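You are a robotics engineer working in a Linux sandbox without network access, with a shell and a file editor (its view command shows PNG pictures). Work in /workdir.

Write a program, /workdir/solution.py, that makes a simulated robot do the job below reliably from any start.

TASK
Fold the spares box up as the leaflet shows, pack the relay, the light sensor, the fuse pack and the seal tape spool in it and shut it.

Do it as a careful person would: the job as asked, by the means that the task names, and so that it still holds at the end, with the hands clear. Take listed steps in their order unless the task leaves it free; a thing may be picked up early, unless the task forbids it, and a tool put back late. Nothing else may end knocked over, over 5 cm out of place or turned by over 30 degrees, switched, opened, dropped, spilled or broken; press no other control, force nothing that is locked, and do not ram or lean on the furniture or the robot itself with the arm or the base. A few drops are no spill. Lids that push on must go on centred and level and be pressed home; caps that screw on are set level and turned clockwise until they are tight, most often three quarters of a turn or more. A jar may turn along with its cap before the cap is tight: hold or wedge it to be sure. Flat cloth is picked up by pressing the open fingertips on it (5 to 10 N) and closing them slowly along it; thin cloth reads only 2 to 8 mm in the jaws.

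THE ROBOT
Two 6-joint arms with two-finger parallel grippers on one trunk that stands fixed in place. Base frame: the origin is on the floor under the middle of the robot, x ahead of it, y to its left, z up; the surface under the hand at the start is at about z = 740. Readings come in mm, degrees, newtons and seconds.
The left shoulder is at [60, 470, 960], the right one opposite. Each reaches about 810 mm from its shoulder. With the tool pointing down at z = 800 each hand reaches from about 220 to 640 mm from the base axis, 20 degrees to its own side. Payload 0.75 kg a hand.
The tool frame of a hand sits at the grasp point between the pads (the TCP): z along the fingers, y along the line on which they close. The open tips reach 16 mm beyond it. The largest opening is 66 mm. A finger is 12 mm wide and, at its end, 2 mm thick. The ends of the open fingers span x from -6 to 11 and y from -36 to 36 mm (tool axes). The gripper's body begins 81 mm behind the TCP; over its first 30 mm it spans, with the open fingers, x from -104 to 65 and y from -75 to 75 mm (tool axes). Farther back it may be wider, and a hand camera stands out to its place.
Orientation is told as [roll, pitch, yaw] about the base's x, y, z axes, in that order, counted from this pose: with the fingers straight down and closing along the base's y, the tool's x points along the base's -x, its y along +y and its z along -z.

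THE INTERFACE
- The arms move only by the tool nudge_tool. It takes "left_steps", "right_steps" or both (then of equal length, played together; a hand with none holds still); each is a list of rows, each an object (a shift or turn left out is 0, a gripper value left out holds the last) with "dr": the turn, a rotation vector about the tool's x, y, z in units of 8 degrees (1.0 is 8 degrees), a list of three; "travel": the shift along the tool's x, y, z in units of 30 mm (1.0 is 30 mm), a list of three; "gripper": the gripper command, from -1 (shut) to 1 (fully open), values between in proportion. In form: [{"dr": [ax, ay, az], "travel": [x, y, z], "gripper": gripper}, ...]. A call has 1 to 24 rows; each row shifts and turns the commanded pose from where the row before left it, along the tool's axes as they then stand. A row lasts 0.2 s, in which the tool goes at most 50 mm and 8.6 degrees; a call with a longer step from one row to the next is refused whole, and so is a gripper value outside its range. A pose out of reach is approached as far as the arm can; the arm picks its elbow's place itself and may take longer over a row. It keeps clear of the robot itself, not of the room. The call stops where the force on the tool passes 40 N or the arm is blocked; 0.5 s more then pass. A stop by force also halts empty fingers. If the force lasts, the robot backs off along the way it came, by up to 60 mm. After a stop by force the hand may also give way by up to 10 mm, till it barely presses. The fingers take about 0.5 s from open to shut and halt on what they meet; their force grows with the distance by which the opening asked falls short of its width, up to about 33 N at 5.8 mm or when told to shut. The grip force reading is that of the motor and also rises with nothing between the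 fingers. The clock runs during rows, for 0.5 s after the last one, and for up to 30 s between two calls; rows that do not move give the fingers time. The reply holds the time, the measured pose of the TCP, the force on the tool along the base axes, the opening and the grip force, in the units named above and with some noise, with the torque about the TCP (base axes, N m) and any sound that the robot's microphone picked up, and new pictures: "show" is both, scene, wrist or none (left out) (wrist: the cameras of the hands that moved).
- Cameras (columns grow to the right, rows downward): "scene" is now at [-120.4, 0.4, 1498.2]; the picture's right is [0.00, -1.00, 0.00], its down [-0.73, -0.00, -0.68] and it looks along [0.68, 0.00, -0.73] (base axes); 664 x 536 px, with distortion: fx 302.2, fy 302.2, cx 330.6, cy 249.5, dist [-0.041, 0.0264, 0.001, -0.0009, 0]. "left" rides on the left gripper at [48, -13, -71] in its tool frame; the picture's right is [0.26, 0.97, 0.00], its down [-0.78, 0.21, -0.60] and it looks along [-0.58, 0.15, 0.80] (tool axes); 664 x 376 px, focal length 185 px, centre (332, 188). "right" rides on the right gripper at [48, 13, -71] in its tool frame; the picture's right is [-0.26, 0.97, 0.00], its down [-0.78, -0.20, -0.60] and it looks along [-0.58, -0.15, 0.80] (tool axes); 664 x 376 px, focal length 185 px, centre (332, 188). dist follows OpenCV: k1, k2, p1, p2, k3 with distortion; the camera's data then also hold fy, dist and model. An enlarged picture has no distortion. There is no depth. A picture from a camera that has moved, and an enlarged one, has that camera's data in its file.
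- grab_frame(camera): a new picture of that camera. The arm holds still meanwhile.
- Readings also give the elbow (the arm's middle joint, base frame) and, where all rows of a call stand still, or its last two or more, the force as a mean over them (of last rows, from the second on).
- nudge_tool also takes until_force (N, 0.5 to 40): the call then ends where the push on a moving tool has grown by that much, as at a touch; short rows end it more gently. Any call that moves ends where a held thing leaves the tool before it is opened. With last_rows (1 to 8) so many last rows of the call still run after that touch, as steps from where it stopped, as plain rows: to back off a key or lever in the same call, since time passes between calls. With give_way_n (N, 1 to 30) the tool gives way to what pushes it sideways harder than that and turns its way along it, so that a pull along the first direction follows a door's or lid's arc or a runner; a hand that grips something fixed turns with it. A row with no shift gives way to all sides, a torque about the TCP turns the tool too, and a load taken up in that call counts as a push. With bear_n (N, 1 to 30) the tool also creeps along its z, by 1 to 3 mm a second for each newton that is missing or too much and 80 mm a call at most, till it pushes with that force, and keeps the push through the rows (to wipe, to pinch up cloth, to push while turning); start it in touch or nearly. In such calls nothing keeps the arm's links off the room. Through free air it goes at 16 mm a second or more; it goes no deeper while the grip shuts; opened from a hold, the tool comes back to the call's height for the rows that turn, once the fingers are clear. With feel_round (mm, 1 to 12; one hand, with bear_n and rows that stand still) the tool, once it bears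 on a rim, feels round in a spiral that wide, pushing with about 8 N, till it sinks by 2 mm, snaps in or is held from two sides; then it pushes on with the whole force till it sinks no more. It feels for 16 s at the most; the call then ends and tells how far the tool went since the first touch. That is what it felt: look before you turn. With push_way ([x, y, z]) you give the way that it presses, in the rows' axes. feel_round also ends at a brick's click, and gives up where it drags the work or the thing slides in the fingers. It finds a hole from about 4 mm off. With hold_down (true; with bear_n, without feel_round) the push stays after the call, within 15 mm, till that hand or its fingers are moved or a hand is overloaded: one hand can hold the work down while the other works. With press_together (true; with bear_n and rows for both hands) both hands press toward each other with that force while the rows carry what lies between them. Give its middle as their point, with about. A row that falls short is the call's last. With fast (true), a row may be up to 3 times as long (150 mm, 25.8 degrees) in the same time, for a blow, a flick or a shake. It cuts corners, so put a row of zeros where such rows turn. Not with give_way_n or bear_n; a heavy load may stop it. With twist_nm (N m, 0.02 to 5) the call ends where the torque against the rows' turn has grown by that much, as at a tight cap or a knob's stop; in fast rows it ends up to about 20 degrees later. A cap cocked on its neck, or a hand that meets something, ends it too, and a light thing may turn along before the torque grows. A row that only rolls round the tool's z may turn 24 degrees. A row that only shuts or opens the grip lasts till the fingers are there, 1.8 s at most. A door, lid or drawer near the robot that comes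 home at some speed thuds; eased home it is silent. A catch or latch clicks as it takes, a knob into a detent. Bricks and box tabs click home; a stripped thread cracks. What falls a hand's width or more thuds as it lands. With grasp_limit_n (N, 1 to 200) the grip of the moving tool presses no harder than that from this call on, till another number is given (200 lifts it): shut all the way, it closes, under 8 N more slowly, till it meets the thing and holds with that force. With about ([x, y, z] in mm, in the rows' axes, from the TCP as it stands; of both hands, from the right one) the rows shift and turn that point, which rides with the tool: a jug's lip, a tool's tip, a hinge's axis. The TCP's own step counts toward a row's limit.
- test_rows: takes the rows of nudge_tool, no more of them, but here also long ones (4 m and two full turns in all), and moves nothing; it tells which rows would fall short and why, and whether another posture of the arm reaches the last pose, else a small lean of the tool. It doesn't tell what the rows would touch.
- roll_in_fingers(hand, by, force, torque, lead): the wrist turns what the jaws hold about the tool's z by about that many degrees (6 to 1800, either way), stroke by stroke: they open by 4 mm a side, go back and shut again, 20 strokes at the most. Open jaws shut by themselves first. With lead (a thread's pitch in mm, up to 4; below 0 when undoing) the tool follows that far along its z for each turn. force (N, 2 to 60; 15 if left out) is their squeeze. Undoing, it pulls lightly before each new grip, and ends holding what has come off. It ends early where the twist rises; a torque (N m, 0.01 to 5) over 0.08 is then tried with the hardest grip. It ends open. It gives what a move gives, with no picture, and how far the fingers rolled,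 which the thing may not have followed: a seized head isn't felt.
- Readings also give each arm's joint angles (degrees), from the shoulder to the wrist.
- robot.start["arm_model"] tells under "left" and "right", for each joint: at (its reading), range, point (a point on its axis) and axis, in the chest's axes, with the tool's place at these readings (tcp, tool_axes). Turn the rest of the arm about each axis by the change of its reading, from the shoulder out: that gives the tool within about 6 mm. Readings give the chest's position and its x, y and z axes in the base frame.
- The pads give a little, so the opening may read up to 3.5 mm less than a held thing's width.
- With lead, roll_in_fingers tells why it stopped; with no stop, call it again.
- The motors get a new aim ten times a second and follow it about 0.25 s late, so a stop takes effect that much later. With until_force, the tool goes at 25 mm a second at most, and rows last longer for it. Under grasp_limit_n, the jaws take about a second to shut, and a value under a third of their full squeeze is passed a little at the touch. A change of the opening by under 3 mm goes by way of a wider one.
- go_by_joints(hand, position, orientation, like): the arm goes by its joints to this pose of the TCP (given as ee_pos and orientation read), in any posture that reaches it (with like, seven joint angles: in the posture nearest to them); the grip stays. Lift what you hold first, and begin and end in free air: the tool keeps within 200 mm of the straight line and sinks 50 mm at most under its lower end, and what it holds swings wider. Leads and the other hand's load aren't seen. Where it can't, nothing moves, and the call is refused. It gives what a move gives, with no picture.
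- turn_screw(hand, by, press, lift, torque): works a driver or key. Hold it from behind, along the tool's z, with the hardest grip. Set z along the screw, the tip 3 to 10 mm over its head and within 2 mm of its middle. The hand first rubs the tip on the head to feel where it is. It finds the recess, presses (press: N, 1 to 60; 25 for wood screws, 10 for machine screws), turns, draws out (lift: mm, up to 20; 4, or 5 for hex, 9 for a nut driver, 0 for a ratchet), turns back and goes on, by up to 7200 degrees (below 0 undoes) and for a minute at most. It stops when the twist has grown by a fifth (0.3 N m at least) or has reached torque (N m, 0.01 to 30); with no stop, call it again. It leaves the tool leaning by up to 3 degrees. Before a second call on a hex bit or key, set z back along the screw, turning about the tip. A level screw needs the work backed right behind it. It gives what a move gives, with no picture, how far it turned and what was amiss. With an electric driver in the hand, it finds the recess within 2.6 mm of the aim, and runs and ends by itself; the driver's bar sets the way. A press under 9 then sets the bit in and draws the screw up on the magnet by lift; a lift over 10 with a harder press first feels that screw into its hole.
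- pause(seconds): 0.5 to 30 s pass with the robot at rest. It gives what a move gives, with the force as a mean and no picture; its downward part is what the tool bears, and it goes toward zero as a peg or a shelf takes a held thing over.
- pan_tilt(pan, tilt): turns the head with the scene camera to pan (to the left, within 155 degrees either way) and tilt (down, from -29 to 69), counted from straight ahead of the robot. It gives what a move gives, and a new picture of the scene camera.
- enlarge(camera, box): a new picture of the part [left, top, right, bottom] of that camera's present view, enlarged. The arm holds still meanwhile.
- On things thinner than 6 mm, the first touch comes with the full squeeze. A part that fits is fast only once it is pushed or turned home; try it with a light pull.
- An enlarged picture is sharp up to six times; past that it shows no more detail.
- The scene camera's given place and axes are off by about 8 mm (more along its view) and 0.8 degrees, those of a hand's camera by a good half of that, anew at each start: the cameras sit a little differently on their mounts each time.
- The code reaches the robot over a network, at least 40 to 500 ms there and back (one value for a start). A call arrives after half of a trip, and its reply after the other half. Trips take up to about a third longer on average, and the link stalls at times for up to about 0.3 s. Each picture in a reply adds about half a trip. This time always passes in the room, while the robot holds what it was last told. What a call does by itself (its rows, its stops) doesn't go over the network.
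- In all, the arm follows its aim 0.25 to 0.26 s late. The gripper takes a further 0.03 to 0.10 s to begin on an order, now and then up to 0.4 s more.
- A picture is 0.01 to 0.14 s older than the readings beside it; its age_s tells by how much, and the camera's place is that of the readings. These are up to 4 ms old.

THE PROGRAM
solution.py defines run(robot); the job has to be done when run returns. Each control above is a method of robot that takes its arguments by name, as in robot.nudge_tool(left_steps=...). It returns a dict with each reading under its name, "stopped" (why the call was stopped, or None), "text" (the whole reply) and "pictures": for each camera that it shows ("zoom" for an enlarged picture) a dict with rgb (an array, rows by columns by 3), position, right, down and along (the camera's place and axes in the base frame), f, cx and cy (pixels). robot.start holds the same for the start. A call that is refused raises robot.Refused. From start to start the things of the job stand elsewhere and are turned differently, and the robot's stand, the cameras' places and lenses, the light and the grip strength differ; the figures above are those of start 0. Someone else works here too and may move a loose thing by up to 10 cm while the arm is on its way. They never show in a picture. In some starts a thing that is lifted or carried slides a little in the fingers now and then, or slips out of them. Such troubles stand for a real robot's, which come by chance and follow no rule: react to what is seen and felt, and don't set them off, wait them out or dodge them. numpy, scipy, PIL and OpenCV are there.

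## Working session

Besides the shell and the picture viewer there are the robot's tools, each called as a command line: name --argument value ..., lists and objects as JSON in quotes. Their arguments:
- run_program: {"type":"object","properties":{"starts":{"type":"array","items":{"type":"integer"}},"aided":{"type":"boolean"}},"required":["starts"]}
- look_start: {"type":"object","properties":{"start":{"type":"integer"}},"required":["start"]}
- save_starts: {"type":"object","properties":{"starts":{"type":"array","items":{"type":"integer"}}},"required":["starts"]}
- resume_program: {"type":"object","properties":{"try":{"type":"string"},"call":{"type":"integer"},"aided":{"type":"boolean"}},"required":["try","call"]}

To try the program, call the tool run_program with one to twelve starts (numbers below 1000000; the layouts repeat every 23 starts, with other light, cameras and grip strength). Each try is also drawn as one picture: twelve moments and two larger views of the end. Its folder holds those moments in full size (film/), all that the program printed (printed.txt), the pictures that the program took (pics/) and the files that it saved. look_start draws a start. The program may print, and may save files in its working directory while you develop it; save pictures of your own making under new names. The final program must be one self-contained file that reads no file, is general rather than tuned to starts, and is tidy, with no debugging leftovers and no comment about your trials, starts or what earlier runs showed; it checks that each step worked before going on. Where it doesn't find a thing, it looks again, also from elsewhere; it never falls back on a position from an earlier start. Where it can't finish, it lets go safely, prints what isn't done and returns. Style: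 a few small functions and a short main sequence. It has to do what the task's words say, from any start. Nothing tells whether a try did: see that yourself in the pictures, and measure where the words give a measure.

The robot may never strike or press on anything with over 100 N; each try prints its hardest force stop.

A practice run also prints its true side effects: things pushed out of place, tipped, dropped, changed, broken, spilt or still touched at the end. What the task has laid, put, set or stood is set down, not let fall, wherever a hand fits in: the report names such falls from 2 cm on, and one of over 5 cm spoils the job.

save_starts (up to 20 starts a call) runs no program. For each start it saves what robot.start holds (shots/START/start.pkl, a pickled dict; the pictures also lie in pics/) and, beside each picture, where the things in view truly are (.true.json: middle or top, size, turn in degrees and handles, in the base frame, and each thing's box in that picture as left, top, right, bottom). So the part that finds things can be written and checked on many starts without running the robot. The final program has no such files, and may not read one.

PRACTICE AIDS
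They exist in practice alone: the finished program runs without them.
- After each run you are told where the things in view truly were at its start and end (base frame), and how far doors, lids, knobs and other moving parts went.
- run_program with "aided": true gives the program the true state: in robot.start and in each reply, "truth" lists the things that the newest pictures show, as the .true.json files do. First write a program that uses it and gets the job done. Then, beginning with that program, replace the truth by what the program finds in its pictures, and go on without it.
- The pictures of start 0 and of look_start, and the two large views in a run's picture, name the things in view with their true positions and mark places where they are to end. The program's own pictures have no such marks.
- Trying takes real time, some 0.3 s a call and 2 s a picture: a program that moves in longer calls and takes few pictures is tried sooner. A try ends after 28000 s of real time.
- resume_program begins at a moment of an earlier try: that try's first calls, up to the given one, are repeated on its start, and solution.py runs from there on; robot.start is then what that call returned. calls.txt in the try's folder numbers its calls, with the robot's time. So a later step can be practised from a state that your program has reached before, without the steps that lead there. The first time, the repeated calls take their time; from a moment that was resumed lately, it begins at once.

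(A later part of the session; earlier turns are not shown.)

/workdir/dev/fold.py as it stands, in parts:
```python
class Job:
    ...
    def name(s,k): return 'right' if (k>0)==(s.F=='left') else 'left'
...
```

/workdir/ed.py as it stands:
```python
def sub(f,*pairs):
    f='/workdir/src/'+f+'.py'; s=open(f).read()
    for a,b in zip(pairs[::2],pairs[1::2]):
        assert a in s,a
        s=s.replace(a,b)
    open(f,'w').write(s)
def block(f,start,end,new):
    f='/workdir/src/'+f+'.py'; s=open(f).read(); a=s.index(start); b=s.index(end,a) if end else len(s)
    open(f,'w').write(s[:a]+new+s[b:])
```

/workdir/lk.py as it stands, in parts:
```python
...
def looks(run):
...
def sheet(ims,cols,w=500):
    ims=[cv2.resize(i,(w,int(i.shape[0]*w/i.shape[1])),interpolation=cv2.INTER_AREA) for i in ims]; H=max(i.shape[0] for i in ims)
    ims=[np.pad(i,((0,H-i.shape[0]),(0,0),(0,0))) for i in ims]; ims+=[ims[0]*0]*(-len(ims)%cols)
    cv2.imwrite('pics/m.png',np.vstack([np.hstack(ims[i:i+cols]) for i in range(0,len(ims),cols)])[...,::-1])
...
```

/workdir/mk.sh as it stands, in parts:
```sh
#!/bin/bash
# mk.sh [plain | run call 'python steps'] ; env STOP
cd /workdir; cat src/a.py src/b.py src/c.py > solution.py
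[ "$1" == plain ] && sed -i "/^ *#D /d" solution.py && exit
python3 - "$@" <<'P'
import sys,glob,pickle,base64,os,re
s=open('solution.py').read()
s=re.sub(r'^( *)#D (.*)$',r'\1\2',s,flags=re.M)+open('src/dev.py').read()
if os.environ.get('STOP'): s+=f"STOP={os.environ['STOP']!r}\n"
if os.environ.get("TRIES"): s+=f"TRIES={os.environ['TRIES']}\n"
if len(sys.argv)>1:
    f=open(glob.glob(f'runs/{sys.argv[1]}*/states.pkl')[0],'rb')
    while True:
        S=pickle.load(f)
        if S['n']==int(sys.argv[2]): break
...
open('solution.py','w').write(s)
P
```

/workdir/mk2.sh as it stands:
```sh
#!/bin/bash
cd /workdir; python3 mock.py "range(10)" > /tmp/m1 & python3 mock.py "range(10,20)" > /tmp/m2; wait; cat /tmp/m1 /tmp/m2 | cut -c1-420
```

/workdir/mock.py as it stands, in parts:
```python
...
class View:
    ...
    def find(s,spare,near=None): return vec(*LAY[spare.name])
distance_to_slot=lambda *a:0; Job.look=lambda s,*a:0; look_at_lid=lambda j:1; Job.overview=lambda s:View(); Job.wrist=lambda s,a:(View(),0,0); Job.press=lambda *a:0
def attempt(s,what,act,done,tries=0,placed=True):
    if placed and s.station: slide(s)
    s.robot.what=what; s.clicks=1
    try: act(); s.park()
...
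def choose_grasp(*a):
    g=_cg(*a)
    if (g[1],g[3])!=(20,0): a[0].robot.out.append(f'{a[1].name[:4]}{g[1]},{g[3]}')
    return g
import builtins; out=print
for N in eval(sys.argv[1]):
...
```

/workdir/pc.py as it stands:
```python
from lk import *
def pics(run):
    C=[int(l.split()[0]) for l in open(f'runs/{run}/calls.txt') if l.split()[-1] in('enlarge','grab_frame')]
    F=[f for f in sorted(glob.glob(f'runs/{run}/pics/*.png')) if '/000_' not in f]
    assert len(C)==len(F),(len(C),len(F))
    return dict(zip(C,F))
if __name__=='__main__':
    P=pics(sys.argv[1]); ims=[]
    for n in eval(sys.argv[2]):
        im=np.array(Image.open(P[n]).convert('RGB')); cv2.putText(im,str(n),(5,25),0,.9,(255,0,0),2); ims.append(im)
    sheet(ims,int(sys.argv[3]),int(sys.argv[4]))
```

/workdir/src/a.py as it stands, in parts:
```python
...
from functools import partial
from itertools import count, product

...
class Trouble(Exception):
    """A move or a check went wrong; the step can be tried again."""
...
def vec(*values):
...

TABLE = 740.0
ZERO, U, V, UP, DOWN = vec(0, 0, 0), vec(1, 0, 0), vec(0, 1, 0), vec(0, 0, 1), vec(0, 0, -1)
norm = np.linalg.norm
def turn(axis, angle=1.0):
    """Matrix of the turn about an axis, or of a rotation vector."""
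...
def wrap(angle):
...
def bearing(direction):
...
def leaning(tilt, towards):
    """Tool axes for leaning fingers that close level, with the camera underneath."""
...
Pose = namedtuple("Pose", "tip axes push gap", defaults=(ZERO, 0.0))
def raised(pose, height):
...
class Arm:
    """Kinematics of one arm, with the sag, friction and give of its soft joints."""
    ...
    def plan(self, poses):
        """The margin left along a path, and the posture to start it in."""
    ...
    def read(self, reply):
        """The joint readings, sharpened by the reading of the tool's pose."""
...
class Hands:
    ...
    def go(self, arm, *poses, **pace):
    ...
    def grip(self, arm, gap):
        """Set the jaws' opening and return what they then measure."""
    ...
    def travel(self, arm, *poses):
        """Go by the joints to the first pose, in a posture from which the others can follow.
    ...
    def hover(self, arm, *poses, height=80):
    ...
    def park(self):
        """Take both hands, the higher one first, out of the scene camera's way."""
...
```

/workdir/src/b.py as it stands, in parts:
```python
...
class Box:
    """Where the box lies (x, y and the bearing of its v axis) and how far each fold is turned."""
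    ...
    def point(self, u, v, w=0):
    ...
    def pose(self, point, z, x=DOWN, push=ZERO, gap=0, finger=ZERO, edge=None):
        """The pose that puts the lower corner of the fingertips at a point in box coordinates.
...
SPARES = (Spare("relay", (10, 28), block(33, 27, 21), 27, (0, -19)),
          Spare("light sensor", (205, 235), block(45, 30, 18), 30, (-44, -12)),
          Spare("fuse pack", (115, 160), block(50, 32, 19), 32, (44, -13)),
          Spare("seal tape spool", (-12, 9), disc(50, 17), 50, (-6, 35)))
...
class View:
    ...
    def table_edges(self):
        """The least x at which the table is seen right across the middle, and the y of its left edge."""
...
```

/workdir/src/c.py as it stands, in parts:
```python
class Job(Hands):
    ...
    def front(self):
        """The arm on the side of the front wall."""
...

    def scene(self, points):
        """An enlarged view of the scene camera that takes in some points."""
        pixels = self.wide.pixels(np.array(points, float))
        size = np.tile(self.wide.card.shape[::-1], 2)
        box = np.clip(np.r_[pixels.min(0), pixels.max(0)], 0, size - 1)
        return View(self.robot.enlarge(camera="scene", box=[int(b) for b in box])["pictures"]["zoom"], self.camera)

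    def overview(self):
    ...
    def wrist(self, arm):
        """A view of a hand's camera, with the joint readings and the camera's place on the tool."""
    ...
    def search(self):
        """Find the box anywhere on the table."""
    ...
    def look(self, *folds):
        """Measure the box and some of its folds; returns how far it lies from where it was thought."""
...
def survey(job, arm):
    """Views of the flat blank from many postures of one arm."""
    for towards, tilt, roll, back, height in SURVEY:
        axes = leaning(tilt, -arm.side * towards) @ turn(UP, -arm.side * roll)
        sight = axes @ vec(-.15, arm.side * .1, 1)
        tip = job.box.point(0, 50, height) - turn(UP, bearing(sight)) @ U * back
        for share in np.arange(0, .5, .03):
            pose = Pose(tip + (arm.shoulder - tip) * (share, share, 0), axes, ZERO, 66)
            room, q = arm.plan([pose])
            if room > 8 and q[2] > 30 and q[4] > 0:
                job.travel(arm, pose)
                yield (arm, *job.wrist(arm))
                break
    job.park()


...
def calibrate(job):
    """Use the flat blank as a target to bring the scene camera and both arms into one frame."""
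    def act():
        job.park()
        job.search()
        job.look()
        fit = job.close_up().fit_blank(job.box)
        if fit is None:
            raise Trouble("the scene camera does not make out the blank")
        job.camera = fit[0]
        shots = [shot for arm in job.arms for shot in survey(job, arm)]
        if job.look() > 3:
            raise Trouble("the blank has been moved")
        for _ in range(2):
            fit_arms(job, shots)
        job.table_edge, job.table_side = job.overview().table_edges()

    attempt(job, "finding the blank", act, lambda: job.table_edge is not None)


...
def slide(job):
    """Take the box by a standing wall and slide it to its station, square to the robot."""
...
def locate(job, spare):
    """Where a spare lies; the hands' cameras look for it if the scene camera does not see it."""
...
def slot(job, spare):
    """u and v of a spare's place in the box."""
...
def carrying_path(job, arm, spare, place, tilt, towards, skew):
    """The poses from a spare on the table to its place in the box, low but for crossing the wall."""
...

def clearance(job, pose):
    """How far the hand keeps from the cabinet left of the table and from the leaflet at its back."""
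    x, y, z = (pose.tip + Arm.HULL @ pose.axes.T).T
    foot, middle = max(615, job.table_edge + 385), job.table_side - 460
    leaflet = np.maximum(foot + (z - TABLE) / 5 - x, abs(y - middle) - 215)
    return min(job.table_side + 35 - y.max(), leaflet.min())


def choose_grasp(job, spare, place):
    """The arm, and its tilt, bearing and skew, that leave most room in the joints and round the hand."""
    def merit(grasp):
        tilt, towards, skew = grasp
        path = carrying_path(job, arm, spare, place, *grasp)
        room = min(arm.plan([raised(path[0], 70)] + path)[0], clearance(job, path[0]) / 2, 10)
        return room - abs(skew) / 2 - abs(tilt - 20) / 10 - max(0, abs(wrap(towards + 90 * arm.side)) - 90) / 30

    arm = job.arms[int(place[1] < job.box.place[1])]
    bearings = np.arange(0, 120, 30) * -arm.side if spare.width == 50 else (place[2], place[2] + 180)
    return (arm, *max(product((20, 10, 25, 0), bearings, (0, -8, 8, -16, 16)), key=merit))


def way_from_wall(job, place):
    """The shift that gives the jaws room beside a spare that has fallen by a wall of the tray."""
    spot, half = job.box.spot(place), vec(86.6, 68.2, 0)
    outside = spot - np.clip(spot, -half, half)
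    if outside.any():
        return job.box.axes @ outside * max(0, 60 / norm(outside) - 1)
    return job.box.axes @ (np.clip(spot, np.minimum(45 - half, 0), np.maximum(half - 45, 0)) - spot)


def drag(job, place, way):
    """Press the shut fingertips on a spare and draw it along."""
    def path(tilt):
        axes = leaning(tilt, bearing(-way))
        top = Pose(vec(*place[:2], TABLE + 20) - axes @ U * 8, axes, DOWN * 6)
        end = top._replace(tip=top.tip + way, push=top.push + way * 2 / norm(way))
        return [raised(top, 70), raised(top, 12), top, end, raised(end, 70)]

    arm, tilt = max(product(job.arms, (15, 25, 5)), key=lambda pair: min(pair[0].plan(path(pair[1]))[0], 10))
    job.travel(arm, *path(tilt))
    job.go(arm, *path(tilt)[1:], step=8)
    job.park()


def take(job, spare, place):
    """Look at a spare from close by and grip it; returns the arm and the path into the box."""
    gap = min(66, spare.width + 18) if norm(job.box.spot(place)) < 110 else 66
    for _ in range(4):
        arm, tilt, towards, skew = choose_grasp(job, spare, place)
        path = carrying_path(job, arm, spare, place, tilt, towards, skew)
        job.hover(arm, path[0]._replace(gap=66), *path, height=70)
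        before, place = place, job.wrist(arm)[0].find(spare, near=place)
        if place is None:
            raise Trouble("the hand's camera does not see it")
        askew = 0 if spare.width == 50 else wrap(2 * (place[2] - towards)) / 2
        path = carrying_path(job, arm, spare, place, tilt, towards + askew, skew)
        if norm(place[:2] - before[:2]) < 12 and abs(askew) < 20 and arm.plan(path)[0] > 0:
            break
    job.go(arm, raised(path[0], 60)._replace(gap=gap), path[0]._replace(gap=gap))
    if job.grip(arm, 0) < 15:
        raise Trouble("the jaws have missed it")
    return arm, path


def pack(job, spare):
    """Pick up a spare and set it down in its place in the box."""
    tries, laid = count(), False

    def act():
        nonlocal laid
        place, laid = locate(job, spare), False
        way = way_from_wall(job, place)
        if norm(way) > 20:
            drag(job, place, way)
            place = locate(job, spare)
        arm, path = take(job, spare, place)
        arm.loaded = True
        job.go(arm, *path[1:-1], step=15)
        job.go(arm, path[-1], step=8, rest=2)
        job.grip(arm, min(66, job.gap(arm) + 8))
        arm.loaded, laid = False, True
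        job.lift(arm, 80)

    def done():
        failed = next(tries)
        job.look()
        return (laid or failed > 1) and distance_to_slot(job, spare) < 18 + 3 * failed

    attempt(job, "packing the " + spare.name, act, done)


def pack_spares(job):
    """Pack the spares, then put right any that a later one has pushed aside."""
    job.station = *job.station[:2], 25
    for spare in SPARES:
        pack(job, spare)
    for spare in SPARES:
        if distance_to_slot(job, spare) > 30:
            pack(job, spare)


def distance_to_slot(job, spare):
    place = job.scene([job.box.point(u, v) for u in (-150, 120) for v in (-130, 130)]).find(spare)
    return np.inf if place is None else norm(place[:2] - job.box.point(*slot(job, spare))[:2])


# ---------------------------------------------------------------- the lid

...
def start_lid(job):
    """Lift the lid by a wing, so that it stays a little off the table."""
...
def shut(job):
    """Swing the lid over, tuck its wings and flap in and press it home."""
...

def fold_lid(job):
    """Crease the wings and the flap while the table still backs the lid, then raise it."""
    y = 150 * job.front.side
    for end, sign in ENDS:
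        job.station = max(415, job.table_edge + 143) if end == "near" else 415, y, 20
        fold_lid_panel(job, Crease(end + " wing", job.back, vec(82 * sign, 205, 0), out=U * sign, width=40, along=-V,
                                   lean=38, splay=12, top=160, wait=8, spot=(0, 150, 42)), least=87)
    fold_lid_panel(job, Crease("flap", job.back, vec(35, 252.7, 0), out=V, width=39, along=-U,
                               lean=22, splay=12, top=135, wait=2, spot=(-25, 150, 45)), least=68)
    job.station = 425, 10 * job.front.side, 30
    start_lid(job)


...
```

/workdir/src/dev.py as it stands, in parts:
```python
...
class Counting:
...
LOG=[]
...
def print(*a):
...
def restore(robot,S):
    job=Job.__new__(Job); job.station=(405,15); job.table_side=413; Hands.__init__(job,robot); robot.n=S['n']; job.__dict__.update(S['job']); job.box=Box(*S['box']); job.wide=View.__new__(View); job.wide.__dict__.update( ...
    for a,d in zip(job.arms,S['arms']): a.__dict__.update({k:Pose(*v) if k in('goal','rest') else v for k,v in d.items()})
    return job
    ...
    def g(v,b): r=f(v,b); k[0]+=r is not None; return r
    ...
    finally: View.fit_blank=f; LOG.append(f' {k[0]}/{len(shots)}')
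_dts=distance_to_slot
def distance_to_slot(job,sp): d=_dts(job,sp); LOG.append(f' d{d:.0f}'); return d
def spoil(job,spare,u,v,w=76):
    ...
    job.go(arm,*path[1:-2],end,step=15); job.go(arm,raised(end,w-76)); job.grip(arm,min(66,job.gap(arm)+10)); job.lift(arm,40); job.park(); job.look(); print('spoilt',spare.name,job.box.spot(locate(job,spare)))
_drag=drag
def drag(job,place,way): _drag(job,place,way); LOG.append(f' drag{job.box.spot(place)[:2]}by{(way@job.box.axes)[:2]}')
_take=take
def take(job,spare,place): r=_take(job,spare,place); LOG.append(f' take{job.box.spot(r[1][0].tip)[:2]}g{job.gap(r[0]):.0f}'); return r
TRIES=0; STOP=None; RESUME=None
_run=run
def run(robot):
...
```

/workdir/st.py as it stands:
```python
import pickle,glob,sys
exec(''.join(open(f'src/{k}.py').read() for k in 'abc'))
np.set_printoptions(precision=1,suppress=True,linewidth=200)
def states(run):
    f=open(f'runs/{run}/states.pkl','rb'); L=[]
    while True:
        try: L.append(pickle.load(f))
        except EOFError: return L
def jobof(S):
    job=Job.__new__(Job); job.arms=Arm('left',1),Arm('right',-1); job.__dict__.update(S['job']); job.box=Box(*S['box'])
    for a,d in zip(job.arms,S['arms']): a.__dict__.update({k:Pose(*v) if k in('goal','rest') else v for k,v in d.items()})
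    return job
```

```bash
cd /workdir && python3 - <<'E'
from ed import *
block('c','def clearance(job, pose):','def take(job, spare, place):','''def choose_grasp(job, spare, place):
    """The room that the handiest grasp leaves, its arm, and its tilt, bearing and skew."""
    def room(grasp):
        path = carrying_path(job, arm, spare, place, *grasp)
        return job.room(arm, raised(path[0], 70), *path)

    def merit(grasp):
        tilt, towards, skew = grasp
        turning = max(0, abs(wrap(towards + 90 * arm.side)) - 90)
        return room(grasp) - abs(skew) / 2 - abs(tilt - 20) / 10 - turning / 30

    arm = job.arms[int(place[1] < job.box.place[1])]
    bearings = np.arange(0, 120, 30) * -arm.side if spare.width == 50 else (place[2], place[2] + 180)
    best = max(product((20, 10, 25, 0), bearings, (0, -8, 8, -16, 16)), key=merit)
    return room(best), arm, *best


def way_clear(job, spare, place):
    """The shift that brings a spare away from the tray's walls, or to where a hand has room for it."""
    spot, half = job.box.spot(place), vec(86.6, 68.2, 0)
    outside = spot - np.clip(spot, -half, half)
    if not outside.any():
        return job.box.axes @ (np.clip(spot, np.minimum(45 - half, 0), np.maximum(half - 45, 0)) - spot)
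    if norm(outside) < 60 or choose_grasp(job, spare, place)[0] > 1:
        return job.box.axes @ outside * max(0, 60 / norm(outside) - 1)
    way = vec(450, 300 * np.sign(place[1]), 0) - vec(*place[:2], 0)
    return way * 70 / norm(way)


def drag(job, place, way):
    """Press the shut fingertips on a spare and draw it along."""
    def path(tilt):
        axes = leaning(tilt, bearing(-way))
        top = Pose(vec(*place[:2], TABLE + 20) - axes @ U * 8, axes, DOWN * 6)
        end = top._replace(tip=top.tip + way, push=top.push + way * 2 / norm(way))
        return [raised(top, 70), raised(top, 12), top, end, raised(end, 70)]

    arm, tilt = max(product(job.arms, (15, 25, 5, 35, 45)), key=lambda pair: job.room(pair[0], *path(pair[1])))
    job.travel(arm, *path(tilt))
    job.go(arm, *path(tilt)[1:], step=8)
    job.park()


''')
sub('c','arm, tilt, towards, skew = choose_grasp(job, spare, place)','_, arm, tilt, towards, skew = choose_grasp(job, spare, place)',
'way = way_from_wall(job, place)','way = way_clear(job, spare, place)',
'''    def scene(self, points):
''','''    def clearance(self, pose):
        """How far a hand keeps from the robot's base, the cabinet left of the table and the leaflet."""
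        x, y, z = (pose.tip + Arm.HULL @ pose.axes.T).T
        foot, middle = max(615, self.table_edge + 385), self.table_side - 460
        leaflet = np.maximum(foot + (z - TABLE) / 5 - x, abs(y - middle) - 215)
        return np.min([np.maximum(x - 195, z - 830), self.table_side + 35 - y, leaflet])

    def room(self, arm, *poses):
        """Degrees left in the joints along a path, or half millimetres round the hand; 10 is ample."""
        return min(arm.plan(poses)[0], min(map(self.clearance, poses)) / 2, 10)

    def scene(self, points):
''',
'''            if room > 8 and q[2] > 30 and q[4] > 0:
''','''            if room > 8 and q[2] > 30 and q[4] > 0 and job.clearance(pose) > 10:
''',
'''    def act():
        job.park()
        job.search()
''','''    calibrated = False

    def act():
        nonlocal calibrated
        job.park()
        job.table_edge, job.table_side = job.search().table_edges()
''',
'''job.overview().table_edges()

    attempt(job, "finding the blank", act, lambda: job.table_edge is not None)''','''job.overview().table_edges()
        calibrated = True

    attempt(job, "finding the blank", act, lambda: calibrated)''',
'job.station = 425, 10 * job.front.side, 30','job.station = 425, 10 if job.front.side > 0 else min(-10, job.table_side - 400), 30')
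s=open('mock.py').read()
s=s.replace("if (g[1],g[3])!=(20,0): a[0].robot.out.append(f'{a[1].name[:4]}{g[1]},{g[3]}')","if g[4] or g[0]<5: a[0].robot.out.append(f'{a[1].name[:4]}{g[2]},{g[4]}r{g[0]:.0f}')")
s=s.replace("import builtins; out=print","""_drag=drag
def drag(job,place,way):
    _drag(job,place,way); job.robot.out.append(f'drag{place[:2]}{way[:2]}')
    for k,v in LAY.items():
        if norm(vec(*v)[:2]-place[:2])<1: LAY[k]=(v[0]+way[0],v[1]+way[1],v[2])
import builtins; out=print""")
open('mock.py','w').write(s)
E
./mk2.sh;  FLIP=1 SIDE=366 ./mk2.sh
```

```text
0 424 
1 468 
2 474 
3 467 ligh25,0r0 drag[662. 258.][-69.  14.]
4 475 
5 424 
6 366 
7 422 
8 470 
9 470 
hash 19069674.259
10 466 
11 468 [8, 6] ligh20,16r5
12 468 
13 474 
14 468 
15 466 
16 468 
17 520 fuse25,16r10
18 421 [9, 6]
19 414 
hash 18977942.873
0 366 fuse25,0r2
1 366 fuse25,0r2
2 366 
3 366 ligh25,0r0 drag[ 662. -345.][-68.  15.]
4 366 
5 366 fuse25,0r2
6 366 fuse25,0r2
7 366 fuse25,0r2
8 366 fuse25,0r2
9 366 fuse25,0r2
hash 18885872.760
10 366 fuse25,0r2
11 366 [8, 6] ligh20,-16r8 fuse25,0r2
12 366 fuse25,0r2
13 366 [cal: right platform [ 199. -276.  822.]] fuse25,0r2
14 366 fuse25,0r2
15 366 fuse25,0r2
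16 366 fuse25,0r2
17 366 fuse25,-16r6
18 366 [9, 6] seal20,8r10
19 366 fuse25,0r1
hash 18913243.371
```

```bash
cd /workdir && python3 - <<'E'
from ed import *
sub('c','def way_clear(job, spare, place):','def way_clear(job, spare, place, room):',
'choose_grasp(job, spare, place)[0] > 1:','choose_grasp(job, spare, place)[0] >= room:',
'''    """Pick up a spare and set it down in its place in the box."""
    tries, laid = count(), False
''','''    """Pick up a spare and set it down in its place in the box; each try widens the allowances."""
    tries, laid = 0, False
''','way = way_clear(job, spare, place)','way = way_clear(job, spare, place, room=3 * tries)',
'''        failed = next(tries)
        job.look()
        return (laid or failed > 1) and distance_to_slot(job, spare) < 18 + 3 * failed
''','''        nonlocal tries
        tries += 1
        job.look()
        return (laid or tries > 2) and distance_to_slot(job, spare) < 15 + 3 * tries
''')
sub('a','from itertools import count, product','from itertools import product')
sub('dev',"job.table_side=413; ","job.table_side=413; ")
E
python3 - <<'E'
from st import *
for r in '078_start49','078_start65': print([(s['n'],s['what']) for s in states(r)][:2])
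E
grep -h "locking" runs/078_start49/log.txt runs/078_start55/log.txt | cut -c1-700
```

```text
[(55, 'folding the near side'), (86, 'folding the far side')]
[(58, 'folding the near side'), (92, 'folding the far side')]
236 locking front wall: ERR[-1.1 -0.2 -1.1] ERR[-0.6 -0.3 -1.1] |over e-1,-2,-2 F-1,2,3 fbe:97 ffe:90 fs:90 fw:88 iw:41 wt:97 |pinch21 e6,5,-1 F1,2,3 iw:74 wt:89 |loose14.4/7 e2,1,0 F-1,2,2 iw:99 wt:73 |top e0,-2,3 F1,1,37 |open e0,-2,3 F0,0,35 iw:97 wt:75 wt?89/75 iw?89/95 [locking the front wall: not yet] |over e-1,-6,-7 F-1,1,2 iw:85 wt:66 |pinch8 e4,0,-5 F-2,3,1 fw:90 iw:110 wt:70 |loose9.0/8 e3,-3,-4 F0,0,1 heard: click, click |top e0,0,1 F2,4,34 iw:89 wt:91 |open e0,0,1 F2,5,34 iw:86 wt:94 wt?89/94 iw?89/85 moved5
241 locking front wall: |over e-3,-2,1 F0,2,2 fbe:97 ffe:90 fs:90 fw:88 iw:48 nfe:90 ns:90 wt:90 |pinch28 e9,7,-6 F-2,6,-6 iw:102 wt:49 |loose23.5/7 e2,-2,-6 F-1,1,-1 iw:111 |top e0,2,-9 F0,1,32 tilt1 |open e0,2,-9 F0,0,32 iw:102 wt:54 ERR[-2.4 0.5 0.5] iw?52/65 moved17 fw:51 iw:65 wt:51 [locking the front wall: not yet]
```

```bash
cd /workdir && ./mk.sh 078_start65 58 'job.table_edge,job.table_side=job.overview().table_edges(); print(job.table_side)\nfor sp in SPARES:\n    print(choose_grasp(job,sp,locate(job,sp))[::2]); pack(job,sp)'
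```

```text
(no output)
```

resume_program --try "078_start65" --call 58 --aided true

```text
start 65: the program ran to its end; ended at 236 s after 75 calls; force stops 0; side effects: none; picture: runs/079_start65/film.png
truly, at the start (base frame, mm): spares box middle [421.0, 35.0, 741.0], turned 173.0 degrees; relay middle [395.0, 363.0, 750.0], turned -28.0 degrees; spares box inside top [421.0, 33.0, 743.0], turned 173.0 degrees; light sensor middle [548.0, 375.0, 749.0], turned -155.0 degrees; fuse pack middle [286.0, -350.0, 749.0], turned 38.0 degrees; seal tape spool middle [447.0, -420.0, 748.0], turned -107.0 degrees; spares box right lid wing middle [299.0, -141.0, 741.0], turned to 0.0 degrees (shut 90.0, open 0.0); spares box lid middle [399.0, -150.0, 741.0], turned to -0.0 degrees (shut 90.0, open 0.0); spares box right front ear middle [323.0, 144.0, 741.0], turned to -0.0 degrees (shut 90.0, open 0.0); spares box right back ear middle [300.0, -47.0, 741.0], turned to 0.0 degrees (shut 90.0, open 0.0); spares box back wall middle [410.0, -60.0, 741.0], turned to -0.0 degrees (shut 90.0, open 0.0); spares box right side middle [311.0, 48.0, 741.0], turned to 0.0 degrees (shut 90.0, open 0.0); spares box lid flap middle [389.0, -236.0, 741.0], turned to 0.0 degrees (shut 90.0, open 0.0); spares box front wall middle [433.0, 130.0, 741.0], turned to -0.0 degrees (shut 90.0, open 0.0); spares box wall top middle [436.0, 157.0, 741.0], turned to -0.0 degrees (shut 90.0, open 0.0); spares box inner wall middle [439.0, 184.0, 741.0], turned to 0.0 degrees (shut 90.0, open 0.0)
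truly, at the end (base frame, mm): spares box middle [421.0, 35.0, 741.0], turned 173.0 degrees; relay middle [424.0, 51.0, 753.0], turned -93.0 degrees; spares box inside top [421.0, 33.0, 743.0], turned 173.0 degrees; light sensor middle [465.0, 41.0, 752.0], turned -98.0 degrees; fuse pack middle [379.0, 50.0, 752.0], turned 83.0 degrees; seal tape spool middle [421.0, -1.0, 751.0], turned -84.0 degrees; spares box lid flap middle [389.0, -236.0, 741.0], turned to -0.0 degrees (shut 90.0, open 0.0); spares box right lid wing middle [299.0, -141.0, 741.0], turned to 0.0 degrees (shut 90.0, open 0.0); spares box lid middle [399.0, -150.0, 741.0], turned to -0.0 degrees (shut 90.0, open 0.0); spares box right front ear middle [323.0, 144.0, 742.0], turned to 0.0 degrees (shut 90.0, open 0.0); spares box inner wall middle [439.0, 184.0, 742.0], turned to -0.0 degrees (shut 90.0, open 0.0); spares box wall top middle [436.0, 157.0, 742.0], turned to -0.0 degrees (shut 90.0, open 0.0); spares box front wall middle [433.0, 130.0, 741.0], turned to 0.0 degrees (shut 90.0, open 0.0); spares box left lid wing middle [498.0, -165.0, 741.0], turned to 0.0 degrees (shut 90.0, open 0.0); spares box right back ear middle [300.0, -47.0, 742.0], turned to 0.0 degrees (shut 90.0, open 0.0); spares box back wall middle [410.0, -60.0, 741.0], turned to 0.0 degrees (shut 90.0, open 0.0)
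truly, parts that move: spares box right lid wing turns from 90 (shut) to 0 (open) degrees: 0 at the start, 0 to 0 on the way, 0 at the end; spares box lid turns from 90 (shut) to 0 (open) degrees: -0 at the start, -0 to -0 on the way, -0 at the end; spares box right front ear turns from 90 (shut) to 0 (open) degrees: -0 at the start, -0 to -0 on the way, 0 at the end; spares box right back ear turns from 90 (shut) to 0 (open) degrees: 0 at the start, 0 to 0 on the way, 0 at the end; spares box back wall turns from 90 (shut) to 0 (open) degrees: -0 at the start, -0 to -0 on the way, 0 at the end; spares box right side turns from 90 (shut) to 0 (open) degrees: 0 at the start, 0 to 0 on the way, 0 at the end; spares box lid flap turns from 90 (shut) to 0 (open) degrees: 0 at the start, 0 to 0 on the way, -0 at the end; spares box front wall turns from 90 (shut) to 0 (open) degrees: -0 at the start, -0 to -0 on the way, 0 at the end
[414] [(np.float64(8.669293681722934), 0, 0)]
60 packing relay: take[ 61.8 -322.6]g26 d3 [(10, 25, 0)]
75 packing light sensor: [packing the light sensor: the jaws have missed it] [packing the light sensor: not yet] take[ -14.8 -313.5]g29 d6 [(np.float64(5.732968440706106), 10, 0)]
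103 packing fuse pack: take[ 80.3 391.5]g31 d3 [(10, 20, 0)]
118 packing seal tape spool: take[-83.6 441.4]g47 d1
133 calls 234 s
```

```bash
cd /workdir && sed -n 75,100p runs/079_start65/calls.txt | awk '{printf "%s:%s:%s ",$1,$2,$4}'; ls runs/079_start65/pics/*.png | sed 's#.*/##' | tr '\n' ' '; python3 - <<'E'
from lk import *
F=sorted(glob.glob('runs/079_start65/pics/*.png')); ims=[]
for f in F[5:11]:
    im=np.array(Image.open(f).convert('RGB')); cv2.putText(im,f[-12:-4],(5,25),0,.9,(255,0,0),2); ims.append(im[:400])
sheet(ims,3,520)
E
```

```text
75:128.4:enlarge 76:129.4:enlarge 77:132.7:go_by_joints 78:134.4:nudge_tool 79:135.5:pause 80:135.6:grab_frame 81:137.8:nudge_tool 82:139.6:nudge_tool 83:141.7:nudge_tool 84:143.1:nudge_tool 85:144.0:go_by_joints 86:145.9:go_by_joints 87:146.1:enlarge 88:146.8:enlarge 89:152.6:go_by_joints 90:154.4:nudge_tool 91:155.6:pause 92:155.7:grab_frame 93:157.8:nudge_tool 94:159.6:nudge_tool 95:165.1:nudge_tool 96:166.3:nudge_tool 97:169.2:nudge_tool 98:170.9:nudge_tool 99:172.5:nudge_tool 100:174.6:go_by_joints 072_zoom.png 073_zoom.png 074_zoom.png 075_zoom.png 079_left.png 090_zoom.png 091_zoom.png 092_zoom.png 093_zoom.png 098_left.png 106_zoom.png 107_zoom.png 112_left.png 123_zoom.png 124_zoom.png 125_zoom.png 126_zoom.png 129_right.png 140_zoom.png 141_zoom.png 142_zoom.png 143_zoom.png 148_right.png 159_zoom.png 160_zoom.png 
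```

View /workdir/pics/m.png

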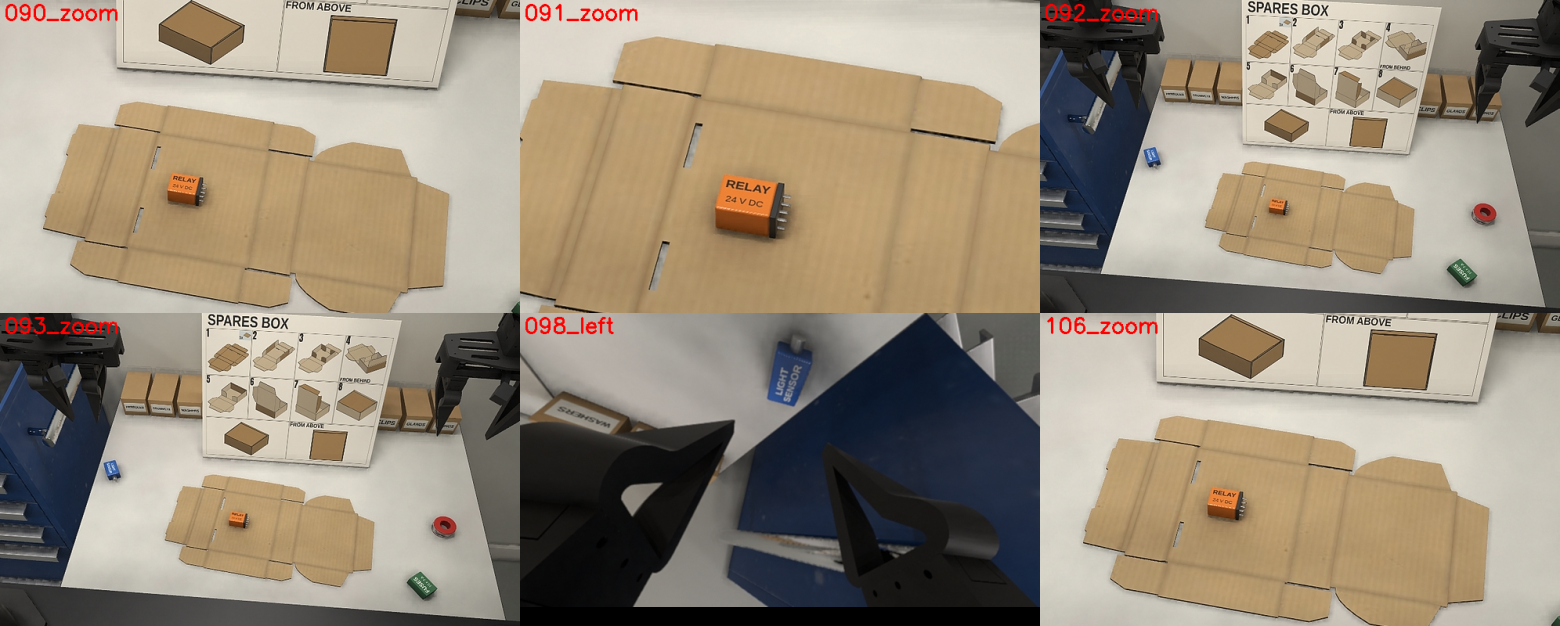

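```bash
cd /workdir && python3 - <<'E'
from ed import *
block('c','def take(job, spare, place):','def pack(job, spare):','''def hover_over(job, spare, place):
    """Bring a hand over a spare and look again from close by; returns the arm and the path into the box."""
    confirmed = False
    for _ in range(4):
        _, arm, tilt, towards, skew = choose_grasp(job, spare, place)
        path = carrying_path(job, arm, spare, place, tilt, towards, skew)
        job.hover(arm, path[0]._replace(gap=66), *path, height=70)
        if confirmed:
            return arm, path
        before, place = place, job.wrist(arm)[0].find(spare, near=place)
        if place is None:
            job.park()
            place = locate(job, spare)
            confirmed = norm(place[:2] - before[:2]) < 12
            continue
        askew = 0 if spare.width == 50 else wrap(2 * (place[2] - towards)) / 2
        path = carrying_path(job, arm, spare, place, tilt, towards + askew, skew)
        if norm(place[:2] - before[:2]) < 12 and abs(askew) < 20 and arm.plan(path)[0] > 0:
            return arm, path
    raise Trouble("no grasp of it is found")


def take(job, spare, place):
    """Grip a spare; returns the arm and the path into the box."""
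    gap = min(66, spare.width + 18) if norm(job.box.spot(place)) < 110 else 66
    arm, path = hover_over(job, spare, place)
    job.go(arm, raised(path[0], 60)._replace(gap=gap), path[0]._replace(gap=gap))
    if job.grip(arm, 0) < 15:
        raise Trouble("the jaws have missed it")
    return arm, path


''')
E
./mk.sh 078_start49 55 'job.table_edge,job.table_side=job.overview().table_edges(); print(job.table_side)\nsp=SPARES[1]; p=locate(job,sp); print(p); drag(job,p,way_clear(job,sp,p,5)); print(locate(job,sp))\nf=View.find; View.find=lambda v,s,near=None: f(v,s) if near is None else None\nfor sp in SPARES: pack(job,sp)'
```

```text
(no output)
```

resume_program --try "078_start49" --call 55 --aided true

```text
start 49: the program ran to its end; ended at 268 s after 79 calls; force stops 0; side effects: none; picture: runs/080_start49/film.png
truly, at the start (base frame, mm): spares box middle [408.0, -30.0, 741.0], turned 7.0 degrees; relay middle [418.0, 323.0, 750.0], turned -177.0 degrees; spares box inside top [408.0, -28.0, 743.0], turned 7.0 degrees; light sensor middle [662.0, 258.0, 749.0], turned 22.0 degrees; fuse pack middle [433.0, -308.0, 749.0], turned 10.0 degrees; seal tape spool middle [562.0, -346.0, 748.0], turned 73.0 degrees; spares box left lid wing middle [284.0, 145.0, 741.0], turned to 0.0 degrees (shut 90.0, open 0.0); spares box lid middle [384.0, 155.0, 741.0], turned to 0.0 degrees (shut 90.0, open 0.0); spares box back wall middle [396.0, 65.0, 741.0], turned to -0.0 degrees (shut 90.0, open 0.0); spares box left back ear middle [286.0, 50.0, 741.0], turned to 0.0 degrees (shut 90.0, open 0.0); spares box lid flap middle [373.0, 240.0, 741.0], turned to 0.0 degrees (shut 90.0, open 0.0); spares box right lid wing middle [483.0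, 171.0, 741.0], turned to 0.0 degrees (shut 90.0, open 0.0); spares box left front ear middle [311.0, -141.0, 741.0], turned to -0.0 degrees (shut 90.0, open 0.0); spares box left side middle [298.0, -44.0, 741.0], turned to 0.0 degrees (shut 90.0, open 0.0); spares box right back ear middle [505.0, 79.0, 741.0], turned to 0.0 degrees (shut 90.0, open 0.0); spares box wall top middle [424.0, -152.0, 741.0], turned to -0.0 degrees (shut 90.0, open 0.0)
truly, at the end (base frame, mm): spares box middle [409.0, -30.0, 741.0], turned 8.0 degrees; relay middle [411.0, -62.0, 753.0], turned -83.0 degrees; spares box inside top [408.0, -28.0, 743.0], turned 8.0 degrees; light sensor middle [368.0, -48.0, 752.0], turned -84.0 degrees; fuse pack middle [454.0, -40.0, 752.0], turned 99.0 degrees; seal tape spool middle [397.0, 2.0, 751.0], turned 171.0 degrees; spares box lid flap middle [373.0, 240.0, 741.0], turned to -0.0 degrees (shut 90.0, open 0.0); spares box left front ear middle [312.0, -141.0, 742.0], turned to 0.0 degrees (shut 90.0, open 0.0); spares box lid middle [384.0, 155.0, 742.0], turned to -0.0 degrees (shut 90.0, open 0.0); spares box left lid wing middle [285.0, 145.0, 742.0], turned to 0.0 degrees (shut 90.0, open 0.0); spares box inner wall middle [428.0, -178.0, 742.0], turned to -0.0 degrees (shut 90.0, open 0.0); spares box wall top middle [425.0, -152.0, 742.0], turned to -0.0 degrees (shut 90.0, open 0.0); spares box front wall middle [421.0, -125.0, 742.0], turned to 0.0 degrees (shut 90.0, open 0.0); spares box right lid wing middle [483.0, 171.0, 742.0], turned to 0.0 degrees (shut 90.0, open 0.0); spares box back wall middle [396.0, 65.0, 742.0], turned to 0.0 degrees (shut 90.0, open 0.0); spares box left side middle [299.0, -44.0, 742.0], turned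 to 0.0 degrees (shut 90.0, open 0.0)
truly, parts that move: spares box left lid wing turns from 90 (shut) to 0 (open) degrees: 0 at the start, 0 to 0 on the way, 0 at the end; spares box lid turns from 90 (shut) to 0 (open) degrees: 0 at the start, 0 to 0 on the way, -0 at the end; spares box back wall turns from 90 (shut) to 0 (open) degrees: -0 at the start, -0 to -0 on the way, 0 at the end; spares box left back ear turns from 90 (shut) to 0 (open) degrees: 0 at the start, 0 to 0 on the way, 0 at the end; spares box lid flap turns from 90 (shut) to 0 (open) degrees: 0 at the start, 0 to 0 on the way, -0 at the end; spares box right lid wing turns from 90 (shut) to 0 (open) degrees: 0 at the start, 0 to 0 on the way, 0 at the end; spares box left front ear turns from 90 (shut) to 0 (open) degrees: -0 at the start, -0 to -0 on the way, 0 at the end; spares box left side turns from 90 (shut) to 0 (open) degrees: 0 at the start, 0 to 0 on the way, 0 at the end
[467] [[663.2 254.8 19.9]] drag[-286.1 253.2]by[66. 23.2] [[590. 269.2 23.3]]
63 packing relay: take[-59.2 347.2]g26 d10
81 packing light sensor: take[-219.7 278.2]g29 d4
99 packing fuse pack: take[ 5. -279.5]g31 d5
116 packing seal tape spool: take[-115.1 -333.9]g48 d2
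134 calls 266 s
```

```bash
cd /workdir && python3 - <<'E'
from ed import *
block('c','def pack_spares(job):','# ---------------------------------------------------------------- the lid','''def pack_spares(job):
    job.station = *job.station[:2], 25
    for spare in SPARES:
        pack(job, spare)


def check_spares(job):
    """Pack anew any spare that has got into the lid's way."""
    slide(job)
    for spare in SPARES:
        if misplacement(job, spare)[1] > 3:
            pack(job, spare)


''')
sub('c','''        return (laid or tries > 2) and distance_to_slot(job, spare) < 15 + 3 * tries
''','''        distance, jut = misplacement(job, spare)
        return (laid or tries > 2) and max(distance - 18, jut) < 3 * (tries - 1)
''','''def pack(job, spare):
''','''def misplacement(job, spare):
    """How far a spare lies from its place, and how far it juts out of the room that wings and flap leave."""
    place = job.scene([job.box.point(u, v) for u in (-150, 120) for v in (-130, 130)]).find(spare)
    if place is None:
        return np.inf, np.inf
    middle = job.box.spot(place)
    u, v, _ = (middle + spare.shape @ turn(UP, place[2]).T @ job.box.axes).T
    return norm(middle[:2] - slot(job, spare)), np.max([abs(u) - 75, -48 - v, v - 72])


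def pack(job, spare):
''',
'''    """Crease the wings and the flap while the table still backs the lid, then raise it."""''',
'''    """Crease the wings and the flap while the table still backs the lid."""''',
'''    job.station = 425, 10 if job.front.side > 0 else min(-10, job.table_side - 400), 30
    start_lid(job)
''','''    job.station = 425, 10 if job.front.side > 0 else min(-10, job.table_side - 400), 30
''',
'''        fold_lid(job)
        shut(job)
''','''        fold_lid(job)
        check_spares(job)
        start_lid(job)
        shut(job)
''')
sub('dev','''_dts=distance_to_slot
def distance_to_slot(job,sp): d=_dts(job,sp); LOG.append(f' d{d:.0f}'); return d''','''_dts=misplacement
def misplacement(job,sp): d=_dts(job,sp); LOG.append(f' d{d[0]:.0f}j{d[1]:.0f}'); return d''')
s=open('mock.py').read().replace("distance_to_slot=lambda *a:0","misplacement=lambda *a:(0,0)"); open('mock.py','w').write(s)
E
python3 mock.py "[0,3]"; cat > jut.py <<'E'
from st import *
import lk,json
from pc import pics
from PIL import Image
for d in sorted(glob.glob('runs/078_start*')):
    S=[s for s in states(d[5:]) if s['what']=='raising the back wall']
    if not S: continue
    L=[l for l in lk.looks(d[5:]+'/') if l['n']<=S[0]['n']+8 and l['n']>S[0]['n']-3]
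    P=pics(d[5:]); o=d[-2:]
    Ls=[s for s in states(d[5:]) if s['what']=='sliding the box' and s['n']>=S[0]['n']]
    l=[l for l in lk.looks(d[5:]+'/') if l['n']>S[0]['n']][1]
    job=jobof(S[0]); job.box=Box(*l['after']); v=View(dict(l['pic'],rgb=np.array(Image.open(l['file']).convert('RGB'))),l['camera']); job.scene=lambda p:v
    print(o,job.box.place,[vec(*misplacement(job,s)).round().tolist() for s in SPARES])
E
python3 jut.py
```

```text
0 424 
3 467 ligh25,0r0
hash 3845162.221
46 [427.5  11.4 -89.4] [[9.0, -4.0], [5.0, -11.0], [12.0, -18.0], [0.0, -12.0]]
47 [426.4  11.5 -89.8] [[9.0, -10.0], [6.0, -10.0], [9.0, -15.0], [7.0, -15.0]]
48 [426.2  10.2 -90.1] [[10.0, -13.0], [7.0, -9.0], [9.0, -11.0], [1.0, -12.0]]
49 [427.2 -10.9  90. ] [[2.0, -12.0], [6.0, -14.0], [6.0, -12.0], [5.0, -7.0]]
51 [428.2   9.4 -90.4] [[11.0, -4.0], [5.0, -10.0], [7.0, -11.0], [3.0, -15.0]]
52 [430.6   9.7 -90.4] [[7.0, -7.0], [4.0, -11.0], [9.0, -8.0], [2.0, -13.0]]
53 [427.8  10.8 -90. ] [[8.0, -11.0], [5.0, -11.0], [9.0, -16.0], [3.0, -9.0]]
54 [429.8  10.  -90. ] [[7.0, -10.0], [4.0, -12.0], [8.0, -11.0], [0.0, -12.0]]
55 [426.3  10.5 -89.7] [[12.0, -3.0], [4.0, -11.0], [9.0, -17.0], [4.0, -15.0]]
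59 [429.9  11.3 -90. ] [[10.0, -4.0], [2.0, -11.0], [12.0, -9.0], [2.0, -10.0]]
```

```bash
cd /workdir && ls && cat mk.sh && wc -l src/*.py && ls runs | tail -5
```

```text
an1.py
an2.py
an3.py
an4.py
an5.py
an6.py
an7.py
an8.py
an9.py
col.py
cur.py
dev
ears.pkl
ed.py
edges.pkl
ev.py
geo.py
h.pkl
held.pkl
home.pkl
items.py
jut.py
lay.pkl
lay.py
lk.py
locked.pkl
log.pkl
m1.txt
m2.txt
mer.pkl
mer.py
mer2.py
mer3.py
mer4.py
mk.sh
mk2.sh
mock.py
mont.py
ov.py
pc.py
pics
pnp.pkl
raised.pkl
rect.py
runs
s19.pkl
s19b.pkl
sel.py
shots
sides.pkl
solution.py
src
src_076
src_077
st.py
start0
t1.py
t2.py
t3.py
top.py
tri.py
tv.py
wings.pkl
#!/bin/bash
# mk.sh [plain | run call 'python steps'] ; env STOP
cd /workdir; cat src/a.py src/b.py src/c.py > solution.py
[ "$1" == plain ] && sed -i "/^ *#D /d" solution.py && exit
python3 - "$@" <<'P'
import sys,glob,pickle,base64,os,re
s=open('solution.py').read()
s=re.sub(r'^( *)#D (.*)$',r'\1\2',s,flags=re.M)+open('src/dev.py').read()
if os.environ.get('STOP'): s+=f"STOP={os.environ['STOP']!r}\n"
if os.environ.get("TRIES"): s+=f"TRIES={os.environ['TRIES']}\n"
if len(sys.argv)>1:
    f=open(glob.glob(f'runs/{sys.argv[1]}*/states.pkl')[0],'rb')
    while True:
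        S=pickle.load(f)
        if S['n']==int(sys.argv[2]): break
    s+=f"RESUME=pickle.loads(base64.b64decode({base64.b64encode(pickle.dumps(S))!r}))\ndef steps(job):\n    "+sys.argv[3].replace('\\n','\n    ')+'\n'
open('solution.py','w').write(s)
P
  374 src/a.py
  328 src/b.py
  863 src/c.py
   97 src/dev.py
 1662 total
078_start55
078_start59
078_start65
079_start65
080_start49
```

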